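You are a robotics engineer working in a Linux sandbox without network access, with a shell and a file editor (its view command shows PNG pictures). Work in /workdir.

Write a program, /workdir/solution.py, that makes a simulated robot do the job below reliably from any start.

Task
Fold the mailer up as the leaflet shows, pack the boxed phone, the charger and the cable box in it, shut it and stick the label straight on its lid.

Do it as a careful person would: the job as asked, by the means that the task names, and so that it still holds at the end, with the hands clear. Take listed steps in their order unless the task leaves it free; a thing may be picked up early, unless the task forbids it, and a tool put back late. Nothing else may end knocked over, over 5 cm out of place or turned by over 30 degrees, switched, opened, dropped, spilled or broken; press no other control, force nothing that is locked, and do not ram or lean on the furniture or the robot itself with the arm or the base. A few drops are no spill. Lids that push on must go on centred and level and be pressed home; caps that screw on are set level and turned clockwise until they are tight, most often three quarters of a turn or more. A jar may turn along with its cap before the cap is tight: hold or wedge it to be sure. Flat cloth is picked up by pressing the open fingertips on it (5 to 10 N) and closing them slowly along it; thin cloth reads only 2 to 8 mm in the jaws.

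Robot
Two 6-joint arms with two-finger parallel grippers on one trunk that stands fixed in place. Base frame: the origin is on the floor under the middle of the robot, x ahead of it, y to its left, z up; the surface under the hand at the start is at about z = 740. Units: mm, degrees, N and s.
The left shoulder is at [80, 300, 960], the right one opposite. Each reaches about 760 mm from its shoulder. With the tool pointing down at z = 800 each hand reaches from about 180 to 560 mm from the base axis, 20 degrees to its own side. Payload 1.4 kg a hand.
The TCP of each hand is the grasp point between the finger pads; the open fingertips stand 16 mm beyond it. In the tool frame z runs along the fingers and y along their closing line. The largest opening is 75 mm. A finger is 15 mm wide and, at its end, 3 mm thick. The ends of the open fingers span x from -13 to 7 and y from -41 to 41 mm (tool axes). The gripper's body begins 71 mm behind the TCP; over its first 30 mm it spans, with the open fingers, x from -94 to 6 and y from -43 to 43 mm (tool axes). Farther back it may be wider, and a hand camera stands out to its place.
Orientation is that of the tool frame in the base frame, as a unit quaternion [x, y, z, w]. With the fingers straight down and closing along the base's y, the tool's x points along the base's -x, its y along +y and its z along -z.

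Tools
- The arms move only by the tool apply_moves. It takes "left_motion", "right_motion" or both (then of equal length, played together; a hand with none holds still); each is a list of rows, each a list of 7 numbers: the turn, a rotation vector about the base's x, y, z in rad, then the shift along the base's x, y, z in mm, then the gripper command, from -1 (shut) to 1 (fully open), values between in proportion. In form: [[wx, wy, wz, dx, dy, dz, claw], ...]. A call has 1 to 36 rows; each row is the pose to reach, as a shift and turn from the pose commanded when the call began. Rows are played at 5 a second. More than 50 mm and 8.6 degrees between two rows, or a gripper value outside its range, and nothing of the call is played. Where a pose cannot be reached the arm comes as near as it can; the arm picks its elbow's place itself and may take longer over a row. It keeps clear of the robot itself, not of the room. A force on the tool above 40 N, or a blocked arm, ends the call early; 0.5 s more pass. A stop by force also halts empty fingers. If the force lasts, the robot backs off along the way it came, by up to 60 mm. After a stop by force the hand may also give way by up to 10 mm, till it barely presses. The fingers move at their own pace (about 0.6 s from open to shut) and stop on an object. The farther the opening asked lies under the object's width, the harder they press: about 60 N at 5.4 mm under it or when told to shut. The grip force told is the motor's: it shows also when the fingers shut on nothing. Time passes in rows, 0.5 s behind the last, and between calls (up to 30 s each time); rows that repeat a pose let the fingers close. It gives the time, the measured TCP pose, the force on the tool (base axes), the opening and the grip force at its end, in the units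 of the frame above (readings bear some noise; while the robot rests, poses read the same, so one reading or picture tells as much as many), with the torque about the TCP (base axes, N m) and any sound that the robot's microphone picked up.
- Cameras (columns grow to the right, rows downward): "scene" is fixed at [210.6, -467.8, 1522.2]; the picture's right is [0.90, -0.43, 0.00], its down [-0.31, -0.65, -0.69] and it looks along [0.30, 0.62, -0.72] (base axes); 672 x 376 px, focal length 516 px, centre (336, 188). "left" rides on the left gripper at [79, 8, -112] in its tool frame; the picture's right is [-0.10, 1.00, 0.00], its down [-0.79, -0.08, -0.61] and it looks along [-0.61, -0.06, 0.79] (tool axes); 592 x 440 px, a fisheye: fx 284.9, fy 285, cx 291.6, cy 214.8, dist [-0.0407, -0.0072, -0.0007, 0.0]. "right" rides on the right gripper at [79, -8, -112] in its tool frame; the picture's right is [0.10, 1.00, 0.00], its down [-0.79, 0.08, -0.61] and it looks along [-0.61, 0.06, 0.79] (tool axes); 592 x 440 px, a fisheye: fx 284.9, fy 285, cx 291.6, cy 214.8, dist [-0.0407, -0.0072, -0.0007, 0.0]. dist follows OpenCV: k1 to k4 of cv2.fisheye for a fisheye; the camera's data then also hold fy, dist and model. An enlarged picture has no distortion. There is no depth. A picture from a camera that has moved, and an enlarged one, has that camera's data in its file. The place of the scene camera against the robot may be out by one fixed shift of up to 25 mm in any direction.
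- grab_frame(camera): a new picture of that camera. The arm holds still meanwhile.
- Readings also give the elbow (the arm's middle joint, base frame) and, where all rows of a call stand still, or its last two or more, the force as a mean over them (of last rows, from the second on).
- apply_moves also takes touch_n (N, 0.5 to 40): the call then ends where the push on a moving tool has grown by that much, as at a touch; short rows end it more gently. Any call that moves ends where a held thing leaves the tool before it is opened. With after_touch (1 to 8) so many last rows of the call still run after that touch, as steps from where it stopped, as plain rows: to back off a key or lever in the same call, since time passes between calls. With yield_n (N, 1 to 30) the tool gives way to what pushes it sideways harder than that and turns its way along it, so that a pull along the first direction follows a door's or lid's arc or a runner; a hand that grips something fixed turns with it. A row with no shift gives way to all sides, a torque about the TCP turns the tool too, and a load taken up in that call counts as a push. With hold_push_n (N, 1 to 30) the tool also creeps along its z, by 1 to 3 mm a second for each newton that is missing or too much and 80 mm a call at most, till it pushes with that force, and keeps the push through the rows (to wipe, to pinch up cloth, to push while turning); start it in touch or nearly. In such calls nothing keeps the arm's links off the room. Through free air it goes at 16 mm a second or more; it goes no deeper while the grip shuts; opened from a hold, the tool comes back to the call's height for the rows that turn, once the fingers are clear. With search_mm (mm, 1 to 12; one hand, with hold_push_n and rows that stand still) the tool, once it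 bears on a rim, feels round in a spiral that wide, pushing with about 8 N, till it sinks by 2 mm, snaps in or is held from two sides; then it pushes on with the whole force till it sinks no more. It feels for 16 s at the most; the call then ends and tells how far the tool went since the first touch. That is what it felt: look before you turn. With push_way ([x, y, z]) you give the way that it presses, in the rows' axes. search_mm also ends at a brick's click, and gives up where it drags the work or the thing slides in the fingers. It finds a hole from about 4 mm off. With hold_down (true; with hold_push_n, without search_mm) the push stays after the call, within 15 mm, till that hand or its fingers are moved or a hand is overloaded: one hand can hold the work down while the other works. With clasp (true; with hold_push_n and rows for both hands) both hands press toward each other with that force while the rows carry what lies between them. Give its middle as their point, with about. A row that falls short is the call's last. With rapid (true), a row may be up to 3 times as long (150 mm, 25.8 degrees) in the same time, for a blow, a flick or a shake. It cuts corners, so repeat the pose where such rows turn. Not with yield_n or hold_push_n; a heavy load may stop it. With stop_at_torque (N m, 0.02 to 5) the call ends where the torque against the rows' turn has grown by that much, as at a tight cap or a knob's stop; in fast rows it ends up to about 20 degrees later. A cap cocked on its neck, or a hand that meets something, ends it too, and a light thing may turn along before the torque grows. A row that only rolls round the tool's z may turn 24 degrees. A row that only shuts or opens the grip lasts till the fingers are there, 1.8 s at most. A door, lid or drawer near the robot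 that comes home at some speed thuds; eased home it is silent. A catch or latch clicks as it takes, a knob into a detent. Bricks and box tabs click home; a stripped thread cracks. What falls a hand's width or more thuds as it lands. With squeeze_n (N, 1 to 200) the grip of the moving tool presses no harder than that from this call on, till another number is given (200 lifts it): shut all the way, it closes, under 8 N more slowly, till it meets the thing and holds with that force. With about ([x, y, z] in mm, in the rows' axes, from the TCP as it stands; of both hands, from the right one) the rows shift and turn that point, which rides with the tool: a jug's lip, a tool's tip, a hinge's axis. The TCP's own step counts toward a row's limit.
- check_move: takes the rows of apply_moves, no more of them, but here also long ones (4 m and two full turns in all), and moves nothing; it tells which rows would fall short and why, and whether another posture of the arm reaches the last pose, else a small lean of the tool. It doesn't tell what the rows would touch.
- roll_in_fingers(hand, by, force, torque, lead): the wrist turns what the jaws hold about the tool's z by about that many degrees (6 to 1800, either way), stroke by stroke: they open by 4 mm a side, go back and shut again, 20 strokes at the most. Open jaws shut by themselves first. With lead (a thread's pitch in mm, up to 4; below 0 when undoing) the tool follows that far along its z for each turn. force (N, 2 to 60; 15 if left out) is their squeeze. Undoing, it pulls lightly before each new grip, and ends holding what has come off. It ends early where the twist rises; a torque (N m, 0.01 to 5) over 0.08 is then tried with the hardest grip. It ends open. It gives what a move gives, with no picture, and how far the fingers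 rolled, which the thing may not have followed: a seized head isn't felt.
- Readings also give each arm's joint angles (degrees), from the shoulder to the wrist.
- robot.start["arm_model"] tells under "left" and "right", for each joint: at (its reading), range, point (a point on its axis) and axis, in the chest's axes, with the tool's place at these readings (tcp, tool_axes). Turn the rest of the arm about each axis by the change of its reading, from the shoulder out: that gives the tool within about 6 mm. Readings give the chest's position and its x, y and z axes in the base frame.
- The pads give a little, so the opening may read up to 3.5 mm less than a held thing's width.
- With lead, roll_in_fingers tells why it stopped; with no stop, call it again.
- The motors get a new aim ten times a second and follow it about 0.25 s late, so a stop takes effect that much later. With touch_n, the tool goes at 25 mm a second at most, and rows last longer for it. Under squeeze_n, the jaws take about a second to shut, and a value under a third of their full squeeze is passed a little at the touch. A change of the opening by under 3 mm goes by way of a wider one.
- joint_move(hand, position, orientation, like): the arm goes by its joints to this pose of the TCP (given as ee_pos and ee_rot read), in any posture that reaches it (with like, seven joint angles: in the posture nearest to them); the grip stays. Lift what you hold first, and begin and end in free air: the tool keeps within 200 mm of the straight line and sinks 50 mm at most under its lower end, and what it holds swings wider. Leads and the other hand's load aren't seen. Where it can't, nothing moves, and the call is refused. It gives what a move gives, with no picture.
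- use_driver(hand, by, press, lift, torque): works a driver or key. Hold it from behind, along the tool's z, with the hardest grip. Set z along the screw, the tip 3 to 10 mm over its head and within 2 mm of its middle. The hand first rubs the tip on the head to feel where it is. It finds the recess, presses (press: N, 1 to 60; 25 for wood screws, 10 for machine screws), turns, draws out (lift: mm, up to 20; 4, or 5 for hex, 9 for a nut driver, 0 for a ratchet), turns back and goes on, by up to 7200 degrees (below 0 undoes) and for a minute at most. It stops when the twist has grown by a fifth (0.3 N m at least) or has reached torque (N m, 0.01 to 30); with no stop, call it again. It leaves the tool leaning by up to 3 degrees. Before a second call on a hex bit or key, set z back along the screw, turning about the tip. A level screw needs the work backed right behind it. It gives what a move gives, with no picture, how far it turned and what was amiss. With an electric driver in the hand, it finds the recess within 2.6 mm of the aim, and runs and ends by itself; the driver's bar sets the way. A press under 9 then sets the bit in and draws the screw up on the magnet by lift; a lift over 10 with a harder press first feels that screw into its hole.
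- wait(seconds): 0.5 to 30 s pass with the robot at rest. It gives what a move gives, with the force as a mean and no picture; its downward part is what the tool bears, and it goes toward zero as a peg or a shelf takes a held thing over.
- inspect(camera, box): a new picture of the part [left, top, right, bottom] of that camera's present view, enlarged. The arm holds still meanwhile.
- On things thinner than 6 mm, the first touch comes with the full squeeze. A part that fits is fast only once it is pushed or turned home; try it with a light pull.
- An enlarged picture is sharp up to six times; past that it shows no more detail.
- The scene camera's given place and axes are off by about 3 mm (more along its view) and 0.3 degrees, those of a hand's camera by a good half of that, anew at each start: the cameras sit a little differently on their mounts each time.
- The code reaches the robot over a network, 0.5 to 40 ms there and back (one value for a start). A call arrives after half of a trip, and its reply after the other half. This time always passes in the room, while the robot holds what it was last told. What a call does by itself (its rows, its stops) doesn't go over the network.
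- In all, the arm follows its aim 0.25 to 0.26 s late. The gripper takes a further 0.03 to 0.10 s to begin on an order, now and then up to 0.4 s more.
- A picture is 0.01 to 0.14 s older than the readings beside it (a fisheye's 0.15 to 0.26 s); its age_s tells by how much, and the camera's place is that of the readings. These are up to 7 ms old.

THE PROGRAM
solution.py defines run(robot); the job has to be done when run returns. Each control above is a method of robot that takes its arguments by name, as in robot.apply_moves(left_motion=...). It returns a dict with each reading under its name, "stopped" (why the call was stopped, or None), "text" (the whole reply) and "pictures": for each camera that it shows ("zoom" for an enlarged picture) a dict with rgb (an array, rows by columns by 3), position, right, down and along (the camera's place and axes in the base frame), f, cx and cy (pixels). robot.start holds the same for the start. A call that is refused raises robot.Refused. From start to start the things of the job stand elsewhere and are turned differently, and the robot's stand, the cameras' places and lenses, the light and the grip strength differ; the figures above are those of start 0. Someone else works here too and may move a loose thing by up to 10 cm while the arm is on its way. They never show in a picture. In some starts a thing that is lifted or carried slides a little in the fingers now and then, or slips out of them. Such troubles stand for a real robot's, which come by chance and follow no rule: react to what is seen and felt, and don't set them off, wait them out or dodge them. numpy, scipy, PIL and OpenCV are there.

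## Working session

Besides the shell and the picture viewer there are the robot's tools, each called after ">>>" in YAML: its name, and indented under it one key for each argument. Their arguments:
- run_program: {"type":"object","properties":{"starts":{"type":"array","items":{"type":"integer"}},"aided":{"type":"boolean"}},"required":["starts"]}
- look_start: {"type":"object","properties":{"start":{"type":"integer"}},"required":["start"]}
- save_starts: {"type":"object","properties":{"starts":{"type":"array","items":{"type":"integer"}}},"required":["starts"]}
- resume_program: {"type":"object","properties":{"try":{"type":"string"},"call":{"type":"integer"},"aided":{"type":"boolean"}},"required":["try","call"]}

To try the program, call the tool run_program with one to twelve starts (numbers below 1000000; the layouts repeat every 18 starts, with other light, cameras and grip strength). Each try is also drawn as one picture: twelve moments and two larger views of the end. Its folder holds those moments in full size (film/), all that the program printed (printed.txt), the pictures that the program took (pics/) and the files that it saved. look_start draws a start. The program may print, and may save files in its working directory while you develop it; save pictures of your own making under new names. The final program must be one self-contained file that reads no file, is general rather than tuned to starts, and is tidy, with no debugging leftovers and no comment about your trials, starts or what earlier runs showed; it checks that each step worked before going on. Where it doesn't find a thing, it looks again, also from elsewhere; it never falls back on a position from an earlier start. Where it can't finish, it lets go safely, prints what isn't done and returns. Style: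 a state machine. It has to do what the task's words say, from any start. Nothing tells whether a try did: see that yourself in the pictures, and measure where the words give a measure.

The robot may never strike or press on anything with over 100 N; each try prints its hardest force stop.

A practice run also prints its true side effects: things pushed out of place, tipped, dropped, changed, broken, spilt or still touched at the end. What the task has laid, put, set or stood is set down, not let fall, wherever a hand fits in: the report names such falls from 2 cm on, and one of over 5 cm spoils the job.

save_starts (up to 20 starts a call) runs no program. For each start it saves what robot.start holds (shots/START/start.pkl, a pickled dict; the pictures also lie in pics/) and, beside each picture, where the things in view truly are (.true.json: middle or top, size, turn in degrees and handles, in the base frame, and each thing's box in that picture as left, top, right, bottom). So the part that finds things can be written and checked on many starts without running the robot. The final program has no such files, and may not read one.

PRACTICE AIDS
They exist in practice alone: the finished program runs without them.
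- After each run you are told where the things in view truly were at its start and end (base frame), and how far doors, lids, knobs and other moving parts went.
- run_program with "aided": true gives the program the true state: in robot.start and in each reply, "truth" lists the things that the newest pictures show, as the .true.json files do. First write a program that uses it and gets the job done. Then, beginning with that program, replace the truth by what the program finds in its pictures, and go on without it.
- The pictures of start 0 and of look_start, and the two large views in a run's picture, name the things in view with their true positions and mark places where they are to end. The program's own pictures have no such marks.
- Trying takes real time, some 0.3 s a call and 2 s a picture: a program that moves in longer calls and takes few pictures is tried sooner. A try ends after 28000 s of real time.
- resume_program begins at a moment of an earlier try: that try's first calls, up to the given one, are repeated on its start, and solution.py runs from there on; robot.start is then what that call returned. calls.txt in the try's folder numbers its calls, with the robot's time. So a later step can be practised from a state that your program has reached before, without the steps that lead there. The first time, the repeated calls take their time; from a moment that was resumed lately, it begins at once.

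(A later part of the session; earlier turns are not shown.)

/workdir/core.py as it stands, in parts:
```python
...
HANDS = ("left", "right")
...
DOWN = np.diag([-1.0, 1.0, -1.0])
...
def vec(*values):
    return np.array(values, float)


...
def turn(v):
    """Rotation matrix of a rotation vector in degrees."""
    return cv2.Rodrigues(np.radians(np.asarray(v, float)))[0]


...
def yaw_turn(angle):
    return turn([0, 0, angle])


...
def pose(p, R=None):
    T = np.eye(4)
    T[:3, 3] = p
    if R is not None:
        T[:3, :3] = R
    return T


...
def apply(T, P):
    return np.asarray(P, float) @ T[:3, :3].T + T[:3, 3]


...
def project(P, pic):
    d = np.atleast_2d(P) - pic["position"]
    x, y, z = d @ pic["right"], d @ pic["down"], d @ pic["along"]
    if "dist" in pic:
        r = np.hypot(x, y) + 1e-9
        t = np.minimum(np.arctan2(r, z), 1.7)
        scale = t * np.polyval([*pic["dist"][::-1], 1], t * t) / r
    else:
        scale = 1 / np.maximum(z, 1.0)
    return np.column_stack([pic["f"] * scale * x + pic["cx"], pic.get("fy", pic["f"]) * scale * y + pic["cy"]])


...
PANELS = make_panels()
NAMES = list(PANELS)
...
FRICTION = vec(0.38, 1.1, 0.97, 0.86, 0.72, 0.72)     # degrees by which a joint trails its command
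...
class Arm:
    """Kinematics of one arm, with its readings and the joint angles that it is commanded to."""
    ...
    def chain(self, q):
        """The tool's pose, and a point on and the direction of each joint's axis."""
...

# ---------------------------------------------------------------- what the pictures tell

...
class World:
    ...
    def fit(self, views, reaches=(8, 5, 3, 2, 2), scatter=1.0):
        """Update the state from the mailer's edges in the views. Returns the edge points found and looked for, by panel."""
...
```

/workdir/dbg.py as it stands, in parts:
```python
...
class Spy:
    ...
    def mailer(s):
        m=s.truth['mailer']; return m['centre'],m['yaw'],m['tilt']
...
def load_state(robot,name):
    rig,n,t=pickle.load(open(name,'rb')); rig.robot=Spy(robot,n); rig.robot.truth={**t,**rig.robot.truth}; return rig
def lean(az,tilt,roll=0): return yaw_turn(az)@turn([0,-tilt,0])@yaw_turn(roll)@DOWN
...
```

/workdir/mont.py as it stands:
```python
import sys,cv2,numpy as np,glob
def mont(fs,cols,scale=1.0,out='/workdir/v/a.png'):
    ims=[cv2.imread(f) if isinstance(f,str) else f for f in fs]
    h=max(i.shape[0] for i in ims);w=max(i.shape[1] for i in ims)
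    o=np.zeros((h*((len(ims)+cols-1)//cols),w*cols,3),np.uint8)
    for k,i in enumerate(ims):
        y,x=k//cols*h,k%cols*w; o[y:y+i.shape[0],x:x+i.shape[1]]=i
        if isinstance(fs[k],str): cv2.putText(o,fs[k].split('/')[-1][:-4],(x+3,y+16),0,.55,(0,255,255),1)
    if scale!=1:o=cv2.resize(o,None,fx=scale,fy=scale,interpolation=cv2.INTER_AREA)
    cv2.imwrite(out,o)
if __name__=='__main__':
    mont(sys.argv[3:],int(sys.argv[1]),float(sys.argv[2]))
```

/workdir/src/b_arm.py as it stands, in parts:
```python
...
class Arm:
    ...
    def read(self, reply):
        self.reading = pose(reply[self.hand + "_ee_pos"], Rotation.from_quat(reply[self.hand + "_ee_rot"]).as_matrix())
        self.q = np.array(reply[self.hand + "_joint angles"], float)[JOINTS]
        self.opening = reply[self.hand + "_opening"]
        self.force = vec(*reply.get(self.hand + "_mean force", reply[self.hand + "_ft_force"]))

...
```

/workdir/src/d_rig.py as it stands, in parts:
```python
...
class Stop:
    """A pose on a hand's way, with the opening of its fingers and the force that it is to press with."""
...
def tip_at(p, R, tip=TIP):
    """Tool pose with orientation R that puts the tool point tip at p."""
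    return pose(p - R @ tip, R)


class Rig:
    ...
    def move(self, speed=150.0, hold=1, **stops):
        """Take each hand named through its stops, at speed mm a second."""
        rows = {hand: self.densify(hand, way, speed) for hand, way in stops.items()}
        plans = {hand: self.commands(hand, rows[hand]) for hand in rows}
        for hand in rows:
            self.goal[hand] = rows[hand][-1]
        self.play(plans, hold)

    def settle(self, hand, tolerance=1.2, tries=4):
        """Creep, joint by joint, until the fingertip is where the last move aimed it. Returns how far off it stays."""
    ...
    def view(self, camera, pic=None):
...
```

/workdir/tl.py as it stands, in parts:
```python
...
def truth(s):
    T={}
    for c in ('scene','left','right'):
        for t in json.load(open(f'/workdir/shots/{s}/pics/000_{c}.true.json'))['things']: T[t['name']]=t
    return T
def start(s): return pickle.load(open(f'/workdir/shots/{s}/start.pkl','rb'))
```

>>> resume_program:
  try: "006_start10"
  call: 9
  aided: true

```text
start 10: the program ran to its end; ended at 121 s after 117 calls; force stops 0; side effects: wm box is still touched; picture: runs/012_start10/film.png
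truly, at the start (base frame, mm): mailer middle [359.0, -2.0, 741.0], turned -91.0 degrees; boxed phone middle [293.0, 288.0, 750.0], turned -84.0 degrees; mailer inside top [363.0, -2.0, 743.0], turned -91.0 degrees; charger middle [450.0, 286.0, 753.0], turned 91.0 degrees; cable box middle [505.0, 185.0, 749.0], turned 11.0 degrees; label middle [465.0, -295.0, 815.0], turned -103.0 degrees; mailer right outer wall middle [357.0, -128.0, 741.0], turned to -0.0 degrees (shut 90.0, open 0.0); mailer left inner wall middle [363.0, 190.0, 741.0], turned to 0.0 degrees (shut 90.0, open 0.0); mailer right front ear middle [272.0, -118.0, 741.0], turned to -0.0 degrees (shut 90.0, open 0.0); mailer right wall top middle [357.0, -160.0, 741.0], turned to 0.0 degrees (shut 90.0, open 0.0); mailer left wall top middle [362.0, 157.0, 741.0], turned to 0.0 degrees (shut 90.0, open 0.0); mailer front wall middle [273.0, 0.0, 741.0], turned to 0.0 degrees (shut 90.0, open 0.0); mailer right inner wall middle [356.0, -193.0, 741.0], turned to 0.0 degrees (shut 90.0, open 0.0); mailer left outer wall middle [362.0, 124.0, 741.0], turned to -0.0 degrees (shut 90.0, open 0.0); mailer left front ear middle [276.0, 118.0, 741.0], turned to -0.0 degrees (shut 90.0, open 0.0); mailer right back ear middle [443.0, -121.0, 741.0], turned to 0.0 degrees (shut 90.0, open 0.0)
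truly, at the end (base frame, mm): mailer middle [360.0, -1.0, 741.0], turned -91.0 degrees; boxed phone middle [293.0, 288.0, 750.0], turned -84.0 degrees; mailer inside top [364.0, -1.0, 743.0], turned -91.0 degrees; cable box middle [505.0, 185.0, 749.0], turned 11.0 degrees; label middle [465.0, -295.0, 815.0], turned -103.0 degrees; mailer front wall middle [273.0, 0.0, 742.0], turned to 0.3 degrees (shut 90.0, open 0.0); mailer right front ear middle [272.0, -116.0, 752.0], turned to 24.7 degrees (shut 90.0, open 0.0); mailer right wall top middle [357.0, -160.0, 742.0], turned to -0.0 degrees (shut 90.0, open 0.0); mailer right inner wall middle [356.0, -193.0, 742.0], turned to -0.0 degrees (shut 90.0, open 0.0); mailer right outer wall middle [358.0, -127.0, 742.0], turned to 0.0 degrees (shut 90.0, open 0.0); mailer back wall middle [447.0, -3.0, 741.0], turned to -0.0 degrees (shut 90.0, open 0.0); mailer left front ear middle [276.0, 119.0, 742.0], turned to 0.0 degrees (shut 90.0, open 0.0); mailer left outer wall middle [362.0, 125.0, 742.0], turned to 0.0 degrees (shut 90.0, open 0.0); mailer left wall top middle [363.0, 157.0, 742.0], turned to -0.0 degrees (shut 90.0, open 0.0); mailer left back ear middle [448.0, 115.0, 741.0], turned to 0.0 degrees (shut 90.0, open 0.0); mailer left inner wall middle [364.0, 190.0, 742.0], turned to -0.0 degrees (shut 90.0, open 0.0)
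truly, parts that move: mailer right outer wall turns from 90 (shut) to 0 (open) degrees: -0 at the start, -0 to -0 on the way, 0 at the end; mailer left inner wall turns from 90 (shut) to 0 (open) degrees: 0 at the start, 0 to 0 on the way, -0 at the end; mailer right front ear turns from 90 (shut) to 0 (open) degrees: -0 at the start, -0 to 54.4 on the way, 24.7 at the end; mailer right wall top turns from 90 (shut) to 0 (open) degrees: 0 at the start, 0 to 0 on the way, -0 at the end; mailer left wall top turns from 90 (shut) to 0 (open) degrees: 0 at the start, 0 to 0 on the way, -0 at the end; mailer front wall turns from 90 (shut) to 0 (open) degrees: 0 at the start, 0 to 0.4 on the way, 0.3 at the end; mailer right inner wall turns from 90 (shut) to 0 (open) degrees: 0 at the start, 0 to 0 on the way, -0 at the end; mailer left outer wall turns from 90 (shut) to 0 (open) degrees: -0 at the start, -0 to -0 on the way, 0 at the end
0 5 ([359.0, -2.0, 741.0], -91.0, 0) [149.  -81.9  -1.1]
    145.8,0.6:1.2 145.4,1.6:2.2 145.5,3.5:4.0 145.3,4.9:5.5 145.0,6.2:6.9 144.5,11.3:12.0 143.8,14.0:14.5 143.0,19.2:19.9 140.6,24.6:25.2 [ 0.3 -7.9 -2.8]
    rest 8.2
15 3 ([360.0, -2.0, 741.0], -91.0, 0) [150.  -79.6  -0.8]
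    148.3,0.0:3.4 148.5,1.0:4.3 148.2,3.8:7.1 148.1,5.5:8.7 148.0,7.1:10.2 147.1,11.7:15.1 146.8,15.7:19.0 145.5,19.2:22.4 143.1,24.2:27.2 [ 1.1 -5.6 -2.8]
    rest 10.0
15 6 ([360.0, -2.0, 741.0], -91.0, 0) [150.8 -83.5  -0.6]
    145.5,0.8:9.8 145.0,2.8:11.7 144.6,5.3:14.4 144.2,6.9:15.8 143.3,9.1:18.1 141.4,14.5:23.5 139.6,19.8:28.7 137.3,23.2:32.0 133.5,28.2:37.0 [-1.1 -6.7 -1.7]
    rest 18.3
30 6 ([360.0, -1.0, 741.0], -91.0, 0) [149.4 -85.3  -0.4]
    140.6,4.8:20.0 139.7,7.4:22.4 137.9,10.4:25.4 135.3,14.3:30.0 133.4,16.6:32.4 130.0,20.5:36.5 128.1,24.4:38.9 126.4,28.1:41.0 124.3,32.3:43.3 [ 0.2 -1.5 -5.9]
    rest 24.8
45 3 ([360.0, -1.0, 741.0], -91.0, 0) [146.8 -84.6  -0.8]
    142.6,3.4:22.3 142.1,4.6:22.3 142.1,6.8:22.3 141.8,8.7:22.3 141.7,11.1:22.3 140.8,15.0:22.3 140.1,17.7:24.3 139.0,21.8:27.5 137.3,26.1:30.9 [ 2.  -0.6 -4.9]
    rest 24.9
45 6 ([360.0, -1.0, 741.0], -91.0, 0) [147.5 -82.8   0.5]
    136.3,8.1:22.4 136.1,10.0:22.4 136.4,11.8:22.6 136.1,13.6:23.7 136.1,16.0:25.2 135.3,19.8:28.1 134.7,22.6:30.0 132.8,26.9:33.4 131.2,31.3:36.5 [ 2.9 -1.2 -4.8]
    rest 24.7
```

```bash
cd /workdir
cat > solution.py <<'EOF'
import sys; sys.path.insert(0,'/workdir')
from dbg import *
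def run(robot):
    rig=load_state(robot,'/workdir/runs/006_start10/s0.pkl'); w=rig.world; robot=rig.robot
    M=w.mailer; P=lambda *p: apply(M,p)
    RL=lean(-70,35,0); RR=DOWN
    rig.move(right=[Stop(tip_at(P(152,-80,20),RR))],left=[Stop(tip_at(P(-30,-30,15),RL))])
    rig.settle('left'),rig.settle('right')
    w.fit([rig.view(c) for c in HANDS]); M=w.mailer
    rig.move(speed=50,left=[Stop(tip_at(P(-30,-30,1.5),RL)),Stop(tip_at(P(-30,-30,1.5),RL),0,(0,0,-15))])
    def ang(): return robot.fresh['mailer right front ear']['now'],robot.fresh['mailer front wall']['now']
    S=lambda u,z,f=0: Stop(tip_at(P(u,-80,z),RR),0,M[:3,:3]@vec(-f,0,0))
    rig.move(speed=100,right=[S(150,4)]); rig.settle('right')
    rig.move(speed=30,right=[S(149,-3),S(143,-3),S(147,-2,5)]+[S(94+np.sqrt(53**2-z*z),z,5) for z in (4,10,20,28)]+[S(128,34,0)]); print(ang())
    rig.move(speed=60,right=[S(150,40),S(160,20)]); print('rest',ang())
    RR=turn([45,0,0])@DOWN
    def arc(a,r): return S(93+r*np.cos(np.radians(a)),r*np.sin(np.radians(a)))
    rig.move(speed=60,right=[S(160,5),S(135,3)])
    for top,hold in ((60,0),(90,0),(90,10),(90,0),(120,0),(140,0),(160,0),(175,0)):
        way=[]
        for a in list(range(15,top,15))+[top]:
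            RR=turn([45 if a<100 else 45-(a-100)*.5,0,0])@DOWN; way.append(arc(a,38))
        rig.move(speed=100,right=way); a=ang()
        if hold: robot.wait(seconds=hold)
        if top>150: robot.grab_frame(camera='right')
        rig.move(speed=100,right=way[::-1][1:]); b=ang(); robot.wait(seconds=3); print(top,hold,a,'rest',b,ang(),robot.mailer())
    robot.wait(seconds=30); print(ang())
EOF
```

```text
(no output)
```

>>> resume_program:
  try: "006_start10"
  call: 9
  aided: true

```text
start 10: the program crashed; ended at 41 s after 23 calls; force stops 1, the hardest at 40 N; side effects: wm box is still touched; picture: runs/013_start10/film.png
truly, at the start (base frame, mm): mailer middle [359.0, -2.0, 741.0], turned -91.0 degrees; boxed phone middle [293.0, 288.0, 750.0], turned -84.0 degrees; mailer inside top [363.0, -2.0, 743.0], turned -91.0 degrees; charger middle [450.0, 286.0, 753.0], turned 91.0 degrees; cable box middle [505.0, 185.0, 749.0], turned 11.0 degrees; label middle [465.0, -295.0, 815.0], turned -103.0 degrees; mailer right outer wall middle [357.0, -128.0, 741.0], turned to -0.0 degrees (shut 90.0, open 0.0); mailer left inner wall middle [363.0, 190.0, 741.0], turned to 0.0 degrees (shut 90.0, open 0.0); mailer right front ear middle [272.0, -118.0, 741.0], turned to -0.0 degrees (shut 90.0, open 0.0); mailer right wall top middle [357.0, -160.0, 741.0], turned to 0.0 degrees (shut 90.0, open 0.0); mailer left wall top middle [362.0, 157.0, 741.0], turned to 0.0 degrees (shut 90.0, open 0.0); mailer front wall middle [273.0, 0.0, 741.0], turned to 0.0 degrees (shut 90.0, open 0.0); mailer right inner wall middle [356.0, -193.0, 741.0], turned to 0.0 degrees (shut 90.0, open 0.0); mailer left outer wall middle [362.0,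 124.0, 741.0], turned to -0.0 degrees (shut 90.0, open 0.0); mailer left front ear middle [276.0, 118.0, 741.0], turned to -0.0 degrees (shut 90.0, open 0.0); mailer right back ear middle [443.0, -121.0, 741.0], turned to 0.0 degrees (shut 90.0, open 0.0)
truly, at the end (base frame, mm): mailer middle [362.0, 5.0, 741.0], turned -94.0 degrees; boxed phone middle [293.0, 288.0, 750.0], turned -84.0 degrees; mailer inside top [366.0, 5.0, 743.0], turned -94.0 degrees; charger middle [450.0, 286.0, 753.0], turned 91.0 degrees; cable box middle [505.0, 185.0, 749.0], turned 11.0 degrees; label middle [465.0, -295.0, 815.0], turned -103.0 degrees; mailer right front ear middle [269.0, -107.0, 743.0], turned to 4.3 degrees (shut 90.0, open 0.0); mailer front wall middle [276.0, 11.0, 742.0], turned to 0.2 degrees (shut 90.0, open 0.0); mailer right wall top middle [352.0, -153.0, 742.0], turned to -0.0 degrees (shut 90.0, open 0.0); mailer right outer wall middle [354.0, -121.0, 742.0], turned to 0.5 degrees (shut 90.0, open 0.0); mailer right inner wall middle [350.0, -186.0, 742.0], turned to -0.0 degrees (shut 90.0, open 0.0); mailer left outer wall middle [371.0, 131.0, 742.0], turned to 0.1 degrees (shut 90.0, open 0.0); mailer left front ear middle [285.0, 129.0, 742.0], turned to 0.1 degrees (shut 90.0, open 0.0); mailer back wall middle [449.0, 0.0, 741.0], turned to -0.0 degrees (shut 90.0, open 0.0); mailer left wall top middle [373.0, 164.0, 742.0], turned to -0.0 degrees (shut 90.0, open 0.0); mailer left back ear middle [456.0, 118.0, 742.0], turned to 0.0 degrees (shut 90.0, open 0.0)
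truly, parts that move: mailer right outer wall turns from 90 (shut) to 0 (open) degrees: -0 at the start, -0 to 0.5 on the way, 0.5 at the end; mailer left inner wall turns from 90 (shut) to 0 (open) degrees: 0 at the start, 0 to 0 on the way, -0 at the end; mailer right front ear turns from 90 (shut) to 0 (open) degrees: -0 at the start, -0 to 18 on the way, 4.3 at the end; mailer right wall top turns from 90 (shut) to 0 (open) degrees: 0 at the start, 0 to 0 on the way, -0 at the end; mailer left wall top turns from 90 (shut) to 0 (open) degrees: 0 at the start, 0 to 0 on the way, -0 at the end; mailer front wall turns from 90 (shut) to 0 (open) degrees: 0 at the start, 0 to 0.2 on the way, 0.2 at the end; mailer right inner wall turns from 90 (shut) to 0 (open) degrees: 0 at the start, 0 to 0 on the way, -0 at the end; mailer left outer wall turns from 90 (shut) to 0 (open) degrees: -0 at the start, -0 to 0.1 on the way, 0.1 at the end
(3.5, 0.0)
rest (3.5, 0.0)
60 0 (18.0, 0.0) rest (1.8, 0.0) (1.9, 0.0) ([360.0, -2.0, 741.0], -91.0, 0)
STOPPED 32 stopped in row 7 (left hand): the force on the tool passed its limit at 40 N (the readings are from after the stop); the commanded pose is now the measured one
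Traceback (most recent call last):
  File "solution.py", line 23, in run
    rig.move(speed=100,right=way); a=ang()
    ~~~~~~~~^^^^^^^^^^^^^^^^^^^^^
  File "/workdir/core.py", line 662, in move
    self.play(plans, hold)
    ~~~~~~~~~^^^^^^^^^^^^^
  File "/workdir/core.py", line 701, in play
    self.send(rows[first:first + 36], options)
    ~~~~~~~~~^^^^^^^^^^^^^^^^^^^^^^^^^^^^^^^^^
  File "/workdir/core.py", line 721, in send
    raise Trouble(f"the move was stopped: {reply['stopped']}")
core.Trouble: the move was stopped: stopped in row 7 (left hand): the force on the tool passed its limit at 40 N (the readings are from after the stop); the commanded pose is now the measured one
```

```bash
cd /workdir; python - <<'EOF'
s=open('solution.py').read()
s=s.replace("""    rig.move(speed=30,right=[S(149,-3),S(143,-3),S(147,-2,5)]+[S(94+np.sqrt(53**2-z*z),z,5) for z in (4,10,20,28)]+[S(128,34,0)]); print(ang())
""","""    rig.move(speed=30,right=[S(149,-3),S(143,-3)]); print(tip(rig,'right'))
    rig.move(speed=30,right=[S(147,-2,5)]); print(tip(rig,'right'))
    for zs in ((2,4,6,8),(11,14,18),(22,26,30)):
        rig.move(speed=30,right=[S(94+np.sqrt(53**2-z*z),z,5) for z in zs]); print(ang(),tip(rig,'right'),rig.arms['right'].force)
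    rig.move(speed=30,right=[S(128,34,0)]); print(ang(),tip(rig,'right'))
""").replace("RL=lean(-70,35,0)","RL=lean(-60,25,0)").replace("print('rest',ang())","print('rest',ang())\n    if ang()[0]<8: return")
open('solution.py','w').write(s)
EOF
```

```text
(no output)
```

>>> resume_program:
  try: "006_start10"
  call: 9
  aided: true

```text
start 10: the program ran to its end; ended at 143 s after 48 calls; force stops 0; side effects: wm box is still touched; picture: runs/014_start10/film.png
truly, at the start (base frame, mm): mailer middle [359.0, -2.0, 741.0], turned -91.0 degrees; boxed phone middle [293.0, 288.0, 750.0], turned -84.0 degrees; mailer inside top [363.0, -2.0, 743.0], turned -91.0 degrees; charger middle [450.0, 286.0, 753.0], turned 91.0 degrees; cable box middle [505.0, 185.0, 749.0], turned 11.0 degrees; label middle [465.0, -295.0, 815.0], turned -103.0 degrees; mailer right outer wall middle [357.0, -128.0, 741.0], turned to -0.0 degrees (shut 90.0, open 0.0); mailer left inner wall middle [363.0, 190.0, 741.0], turned to 0.0 degrees (shut 90.0, open 0.0); mailer right front ear middle [272.0, -118.0, 741.0], turned to -0.0 degrees (shut 90.0, open 0.0); mailer right wall top middle [357.0, -160.0, 741.0], turned to 0.0 degrees (shut 90.0, open 0.0); mailer left wall top middle [362.0, 157.0, 741.0], turned to 0.0 degrees (shut 90.0, open 0.0); mailer front wall middle [273.0, 0.0, 741.0], turned to 0.0 degrees (shut 90.0, open 0.0); mailer right inner wall middle [356.0, -193.0, 741.0], turned to 0.0 degrees (shut 90.0, open 0.0); mailer left outer wall middle [362.0, 124.0, 741.0], turned to -0.0 degrees (shut 90.0, open 0.0); mailer left front ear middle [276.0, 118.0, 741.0], turned to -0.0 degrees (shut 90.0, open 0.0); mailer right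 back ear middle [443.0, -121.0, 741.0], turned to 0.0 degrees (shut 90.0, open 0.0)
truly, at the end (base frame, mm): mailer middle [360.0, -2.0, 741.0], turned -91.0 degrees; boxed phone middle [293.0, 288.0, 750.0], turned -84.0 degrees; mailer inside top [364.0, -2.0, 743.0], turned -91.0 degrees; cable box middle [505.0, 185.0, 749.0], turned 11.0 degrees; label middle [465.0, -295.0, 815.0], turned -103.0 degrees; mailer right front ear middle [273.0, -92.0, 767.0], turned to 92.3 degrees (shut 90.0, open 0.0); mailer front wall middle [273.0, 0.0, 741.0], turned to 0.0 degrees (shut 90.0, open 0.0); mailer right outer wall middle [358.0, -128.0, 742.0], turned to 0.0 degrees (shut 90.0, open 0.0); mailer right wall top middle [357.0, -161.0, 742.0], turned to -0.0 degrees (shut 90.0, open 0.0); mailer right inner wall middle [356.0, -193.0, 742.0], turned to -0.0 degrees (shut 90.0, open 0.0); mailer left outer wall middle [362.0, 124.0, 742.0], turned to 0.0 degrees (shut 90.0, open 0.0); mailer left front ear middle [276.0, 118.0, 742.0], turned to 0.0 degrees (shut 90.0, open 0.0); mailer back wall middle [447.0, -3.0, 742.0], turned to -0.0 degrees (shut 90.0, open 0.0); mailer left wall top middle [363.0, 157.0, 742.0], turned to -0.0 degrees (shut 90.0, open 0.0); mailer left back ear middle [448.0, 115.0, 741.0], turned to 0.0 degrees (shut 90.0, open 0.0); mailer left inner wall middle [363.0, 189.0, 742.0], turned to -0.0 degrees (shut 90.0, open 0.0)
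truly, parts that move: mailer right outer wall turns from 90 (shut) to 0 (open) degrees: -0 at the start, -0 to -0 on the way, 0 at the end; mailer left inner wall turns from 90 (shut) to 0 (open) degrees: 0 at the start, 0 to 0 on the way, -0 at the end; mailer right front ear turns from 90 (shut) to 0 (open) degrees: -0 at the start, -0 to 171.5 on the way, 92.3 at the end; mailer right wall top turns from 90 (shut) to 0 (open) degrees: 0 at the start, 0 to 0 on the way, -0 at the end; mailer left wall top turns from 90 (shut) to 0 (open) degrees: 0 at the start, 0 to 0 on the way, -0 at the end; mailer front wall turns from 90 (shut) to 0 (open) degrees: 0 at the start, 0 to 0.3 on the way, 0 at the end; mailer right inner wall turns from 90 (shut) to 0 (open) degrees: 0 at the start, 0 to 0 on the way, -0 at the end; mailer left outer wall turns from 90 (shut) to 0 (open) degrees: -0 at the start, -0 to -0 on the way, 0 at the end
[147.  -80.9  -1.4]
[146.1 -82.2  -0.8]
(10.4, 0.1) [144.1 -80.6   8.4] [-0.6 -3.4 -4.2]
(23.3, 0.0) [141.8 -79.7  20.1] [ 0.8 -6.1 -3.5]
(41.6, 0.0) [133.4 -79.2  33.6] [ 0.2 -6.4 -1.3]
(44.3, 0.0) [132.7 -80.7  35.4]
rest (18.5, 0.0)
60 0 (58.2, 0.0) rest (32.5, 0.1) (32.5, 0.1) ([360.0, -2.0, 741.0], -91.0, 0)
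90 0 (90.6, 0.1) rest (44.0, 0.1) (44.0, 0.1) ([360.0, -2.0, 741.0], -91.0, 0)
90 10 (91.5, 0.1) rest (53.6, 0.1) (53.6, 0.1) ([360.0, -2.0, 741.0], -91.0, 0)
90 0 (92.9, 0.3) rest (53.6, 0.3) (53.6, 0.3) ([360.0, -2.0, 741.0], -91.0, 0)
120 0 (121.7, 0.3) rest (61.3, 0.1) (61.3, 0.1) ([360.0, -2.0, 741.0], -91.0, 0)
140 0 (140.7, 0.2) rest (72.1, 0.0) (72.1, 0.0) ([360.0, -2.0, 741.0], -91.0, 0)
160 0 (160.2, 0.3) rest (83.6, 0.0) (83.6, 0.0) ([360.0, -2.0, 741.0], -91.0, 0)
TEXT 53 ['the right forearm leant on something, up to 9 N']
TEXT 55 ['the right forearm leant on something, up to 4 N']
175 0 (171.5, 0.1) rest (92.4, 0.0) (92.4, 0.0) ([360.0, -2.0, 741.0], -91.0, 0)
(92.3, 0.0)
```

```bash
cd /workdir
cat tl.py; cat > t8.py <<'EOF'
from core import *
import tl, json
tiles=[]
for s in range(18):
    st=tl.start(s); S=0.42
    xs=np.arange(1000,50,-1/S); ys=np.arange(620,-660,-1/S)
    X,Y=np.meshgrid(xs,ys,indexing='ij'); P=np.stack([X.ravel(),Y.ravel(),np.full(X.size,740.)],1)
    out=np.zeros((*X.shape,3),np.uint8); have=np.zeros(X.shape,bool)
    for c in ('scene','left','right'):
        p=st['pictures'][c]; px=project(P,p).reshape(*X.shape,2).astype(np.float32)
        im=cv2.remap(p['rgb'],px[...,0],px[...,1],cv2.INTER_LINEAR)
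        ok=(im.astype(int).sum(2)>(150 if c=='scene' else 110))&(((P-p['position'])@p['along']).reshape(X.shape)>0)
        if c=='scene': ok&=~((im.min(2)>170)&(np.ptp(im,axis=2)<14)); out[:]=im
        out[ok&~have]=im[ok&~have]; have|=ok
    out=np.ascontiguousarray(out[...,::-1]); f=lambda p:(int((620-p[1])*S),int((1000-p[0])*S))
    T=tl.truth(s)
    m=T['mailer']; M=pose(m['centre'],yaw_turn(m['yaw']))
    for n in NAMES: cv2.polylines(out,[np.array([f(apply(M,[*q,0])) for q in PANELS[n]['poly']])],True,(0,255,255),1)
    for n,col in (('boxed phone',(255,0,0)),('charger',(0,128,255)),('cable box',(0,255,0)),('label',(255,0,255))):
        if n in T:
            t=T[n]; B=pose(t['centre'],yaw_turn(t['yaw'])); a,b=np.array(t['size'][:2])/2; o=0
            if n=='label': a,b,o=60,59,41
            cv2.polylines(out,[np.array([f(apply(B,[i*a,j*b+o,0])) for i,j in ((1,1),(1,-1),(-1,-1),(-1,1))])],True,col,2)
    cv2.putText(out,str(s),(4,18),0,.7,(0,0,255),2); tiles.append(out)
for k in (0,1): cv2.imwrite(f'v/lay{k}.png',np.vstack([np.hstack(tiles[9*k+3*i:9*k+3*i+3]) for i in range(3)]))
EOF
python t8.py
```

```text
import json,cv2,numpy as np,pickle
def load(f):
    f=f[:-4] if f.endswith('.png') else f
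    j={k:(np.array(x) if isinstance(x,list) else x) for k,x in json.load(open(f+'.json')).items()}; j['rgb']=cv2.imread(f+'.png')[...,::-1].copy(); return j
def truth(s):
    T={}
    for c in ('scene','left','right'):
        for t in json.load(open(f'/workdir/shots/{s}/pics/000_{c}.true.json'))['things']: T[t['name']]=t
    return T
def start(s): return pickle.load(open(f'/workdir/shots/{s}/start.pkl','rb'))
```

View /workdir/v/lay0.png

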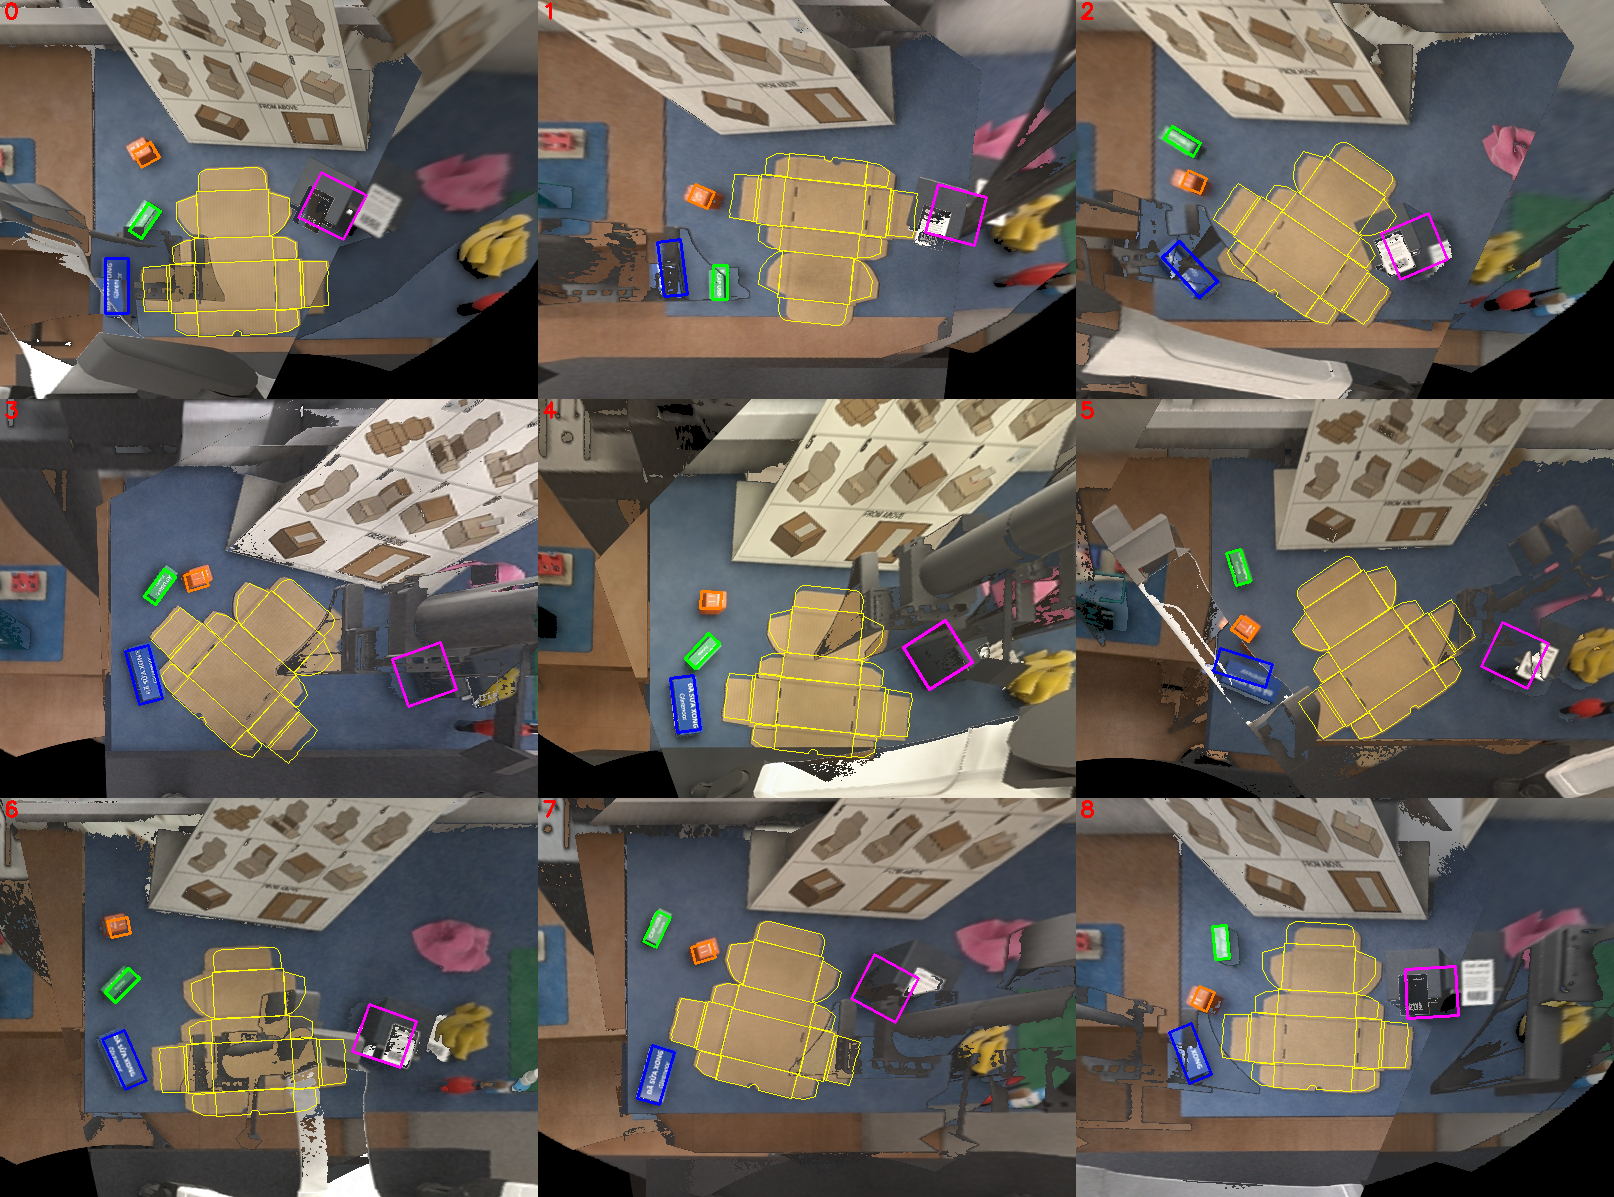

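View /workdir/v/lay1.png

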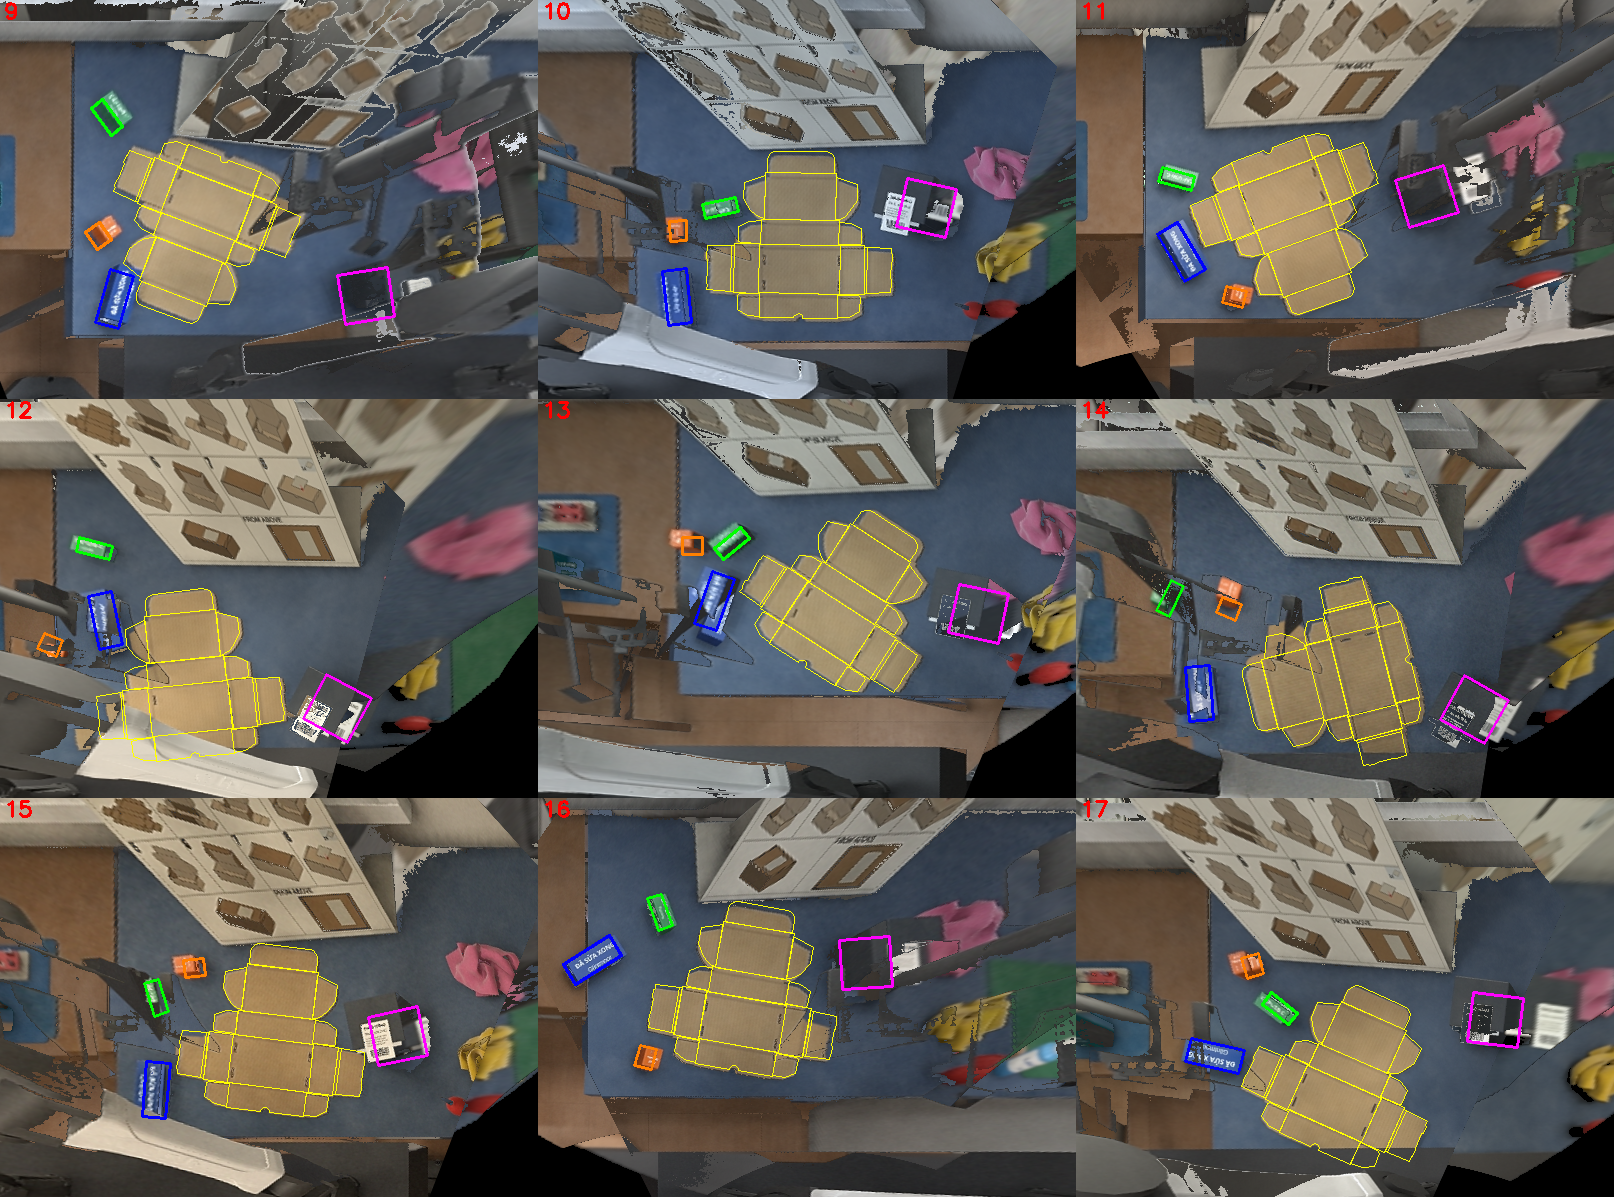

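```bash
cd /workdir
python - <<'EOF'
from core import *
import tl
np.set_printoptions(precision=3,suppress=True,linewidth=170)
for s in (0,7):
  st=tl.start(s)
  for h in HANDS[:1 if s else 2]:
    a=Arm(st,h); print(a.low,a.high,a.rest)
    T,P,A=a.chain(np.zeros(6)); print(np.hstack([P,A])); print(T)
print(st['chest position'],st['chest axes'], [k for k in st])
EOF
```

```text
[-148.  -88.    2.  -88.    2. -118.] [173. 118. 175.  88. 178. 118.] [-1.15 17.21 90.52 72.12 89.78 -2.03]
[[  60.     300.1    919.       0.       0.      -1.   ]
 [  80.004  300.099  959.9      0.       1.       0.   ]
 [  80.001  300.036 1223.92     0.       1.       0.   ]
 [  20.034  300.107 1468.948    0.       1.       0.   ]
 [ -19.48   300.116 1542.952   -1.       0.       0.   ]
 [  20.019  264.816 1542.975    0.       1.       0.   ]]
[[   1.       0.      -0.      64.065]
 [  -0.      -0.      -1.     133.831]
 [  -0.       1.      -0.    1542.89 ]
 [   0.       0.       0.       1.   ]]
[-148.  -88.    2.  -88.    2. -118.] [173. 118. 175.  88. 178. 118.] [48.24 24.56 80.27 74.86 90.16 47.51]
[[  60.    -299.9    919.       0.       0.       1.   ]
 [  79.972 -299.897  959.9      0.       1.       0.   ]
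 [  80.022 -299.869 1223.906    0.       1.       0.   ]
 [  20.014 -299.881 1468.91     0.       1.      -0.   ]
 [ -19.457 -299.935 1542.924    1.      -0.       0.   ]
 [  20.055 -264.656 1542.945    0.       1.       0.   ]]
[[   1.       0.       0.      64.129]
 [  -0.       0.       1.    -133.714]
 [   0.      -1.       0.    1542.889]
 [   0.       0.       0.       1.   ]]
[-148.  -88.    2.  -88.    2. -118.] [173. 118. 175.  88. 178. 118.] [14.11 10.3  94.35 75.09 90.33 13.81]
[[  60.1    300.1    919.       0.       0.      -1.   ]
 [  80.109  300.077  959.9      0.       1.       0.   ]
 [  80.135  300.091 1223.858    0.       1.       0.   ]
 [  20.12   300.083 1468.858    0.       1.       0.   ]
 [ -19.345  300.087 1542.838   -1.       0.       0.   ]
 [  20.153  264.763 1542.848    0.       1.      -0.   ]]
[[   1.       0.      -0.      64.108]
 [  -0.       0.      -1.     133.811]
 [  -0.       1.       0.    1542.828]
 [   0.       0.       0.       1.   ]]
[0.1, 0.1, 959.9] [[1.0, 0.0004, 0.0], [-0.0004, 1.0, 0.0], [0.0, 0.0, 1.0]] ['stopped', 'text', 'clock', 'left_ee_pos', 'left_ee_rot', 'left_ft_force', 'left_torque', 'left_opening', 'left_gripper_force', 'left_joint angles', 'left_elbow', 'right_ee_pos', 'right_ee_rot', 'right_ft_force', 'right_torque', 'right_opening', 'right_gripper_force', 'right_joint angles', 'right_elbow', 'chest position', 'chest axes', 'pictures', 'arm_model']
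```

```bash
cd /workdir; python mont.py 3 0.8 shots/{3,4,5,12,13,14}/pics/000_scene.png runs/014_start10/film/$(ls runs/014_start10/film | tail -3 | head -1) runs/014_start10/film/$(ls runs/014_start10/film | tail -1) shots/1/pics/000_right.png; ls runs/014_start10/film
```

```text
00_9s.png
01_20s.png
02_26s.png
03_39s.png
04_47s.png
05_64s.png
06_72s.png
07_83s.png
08_90s.png
09_104s.png
10_112s.png
11_143s.png
```

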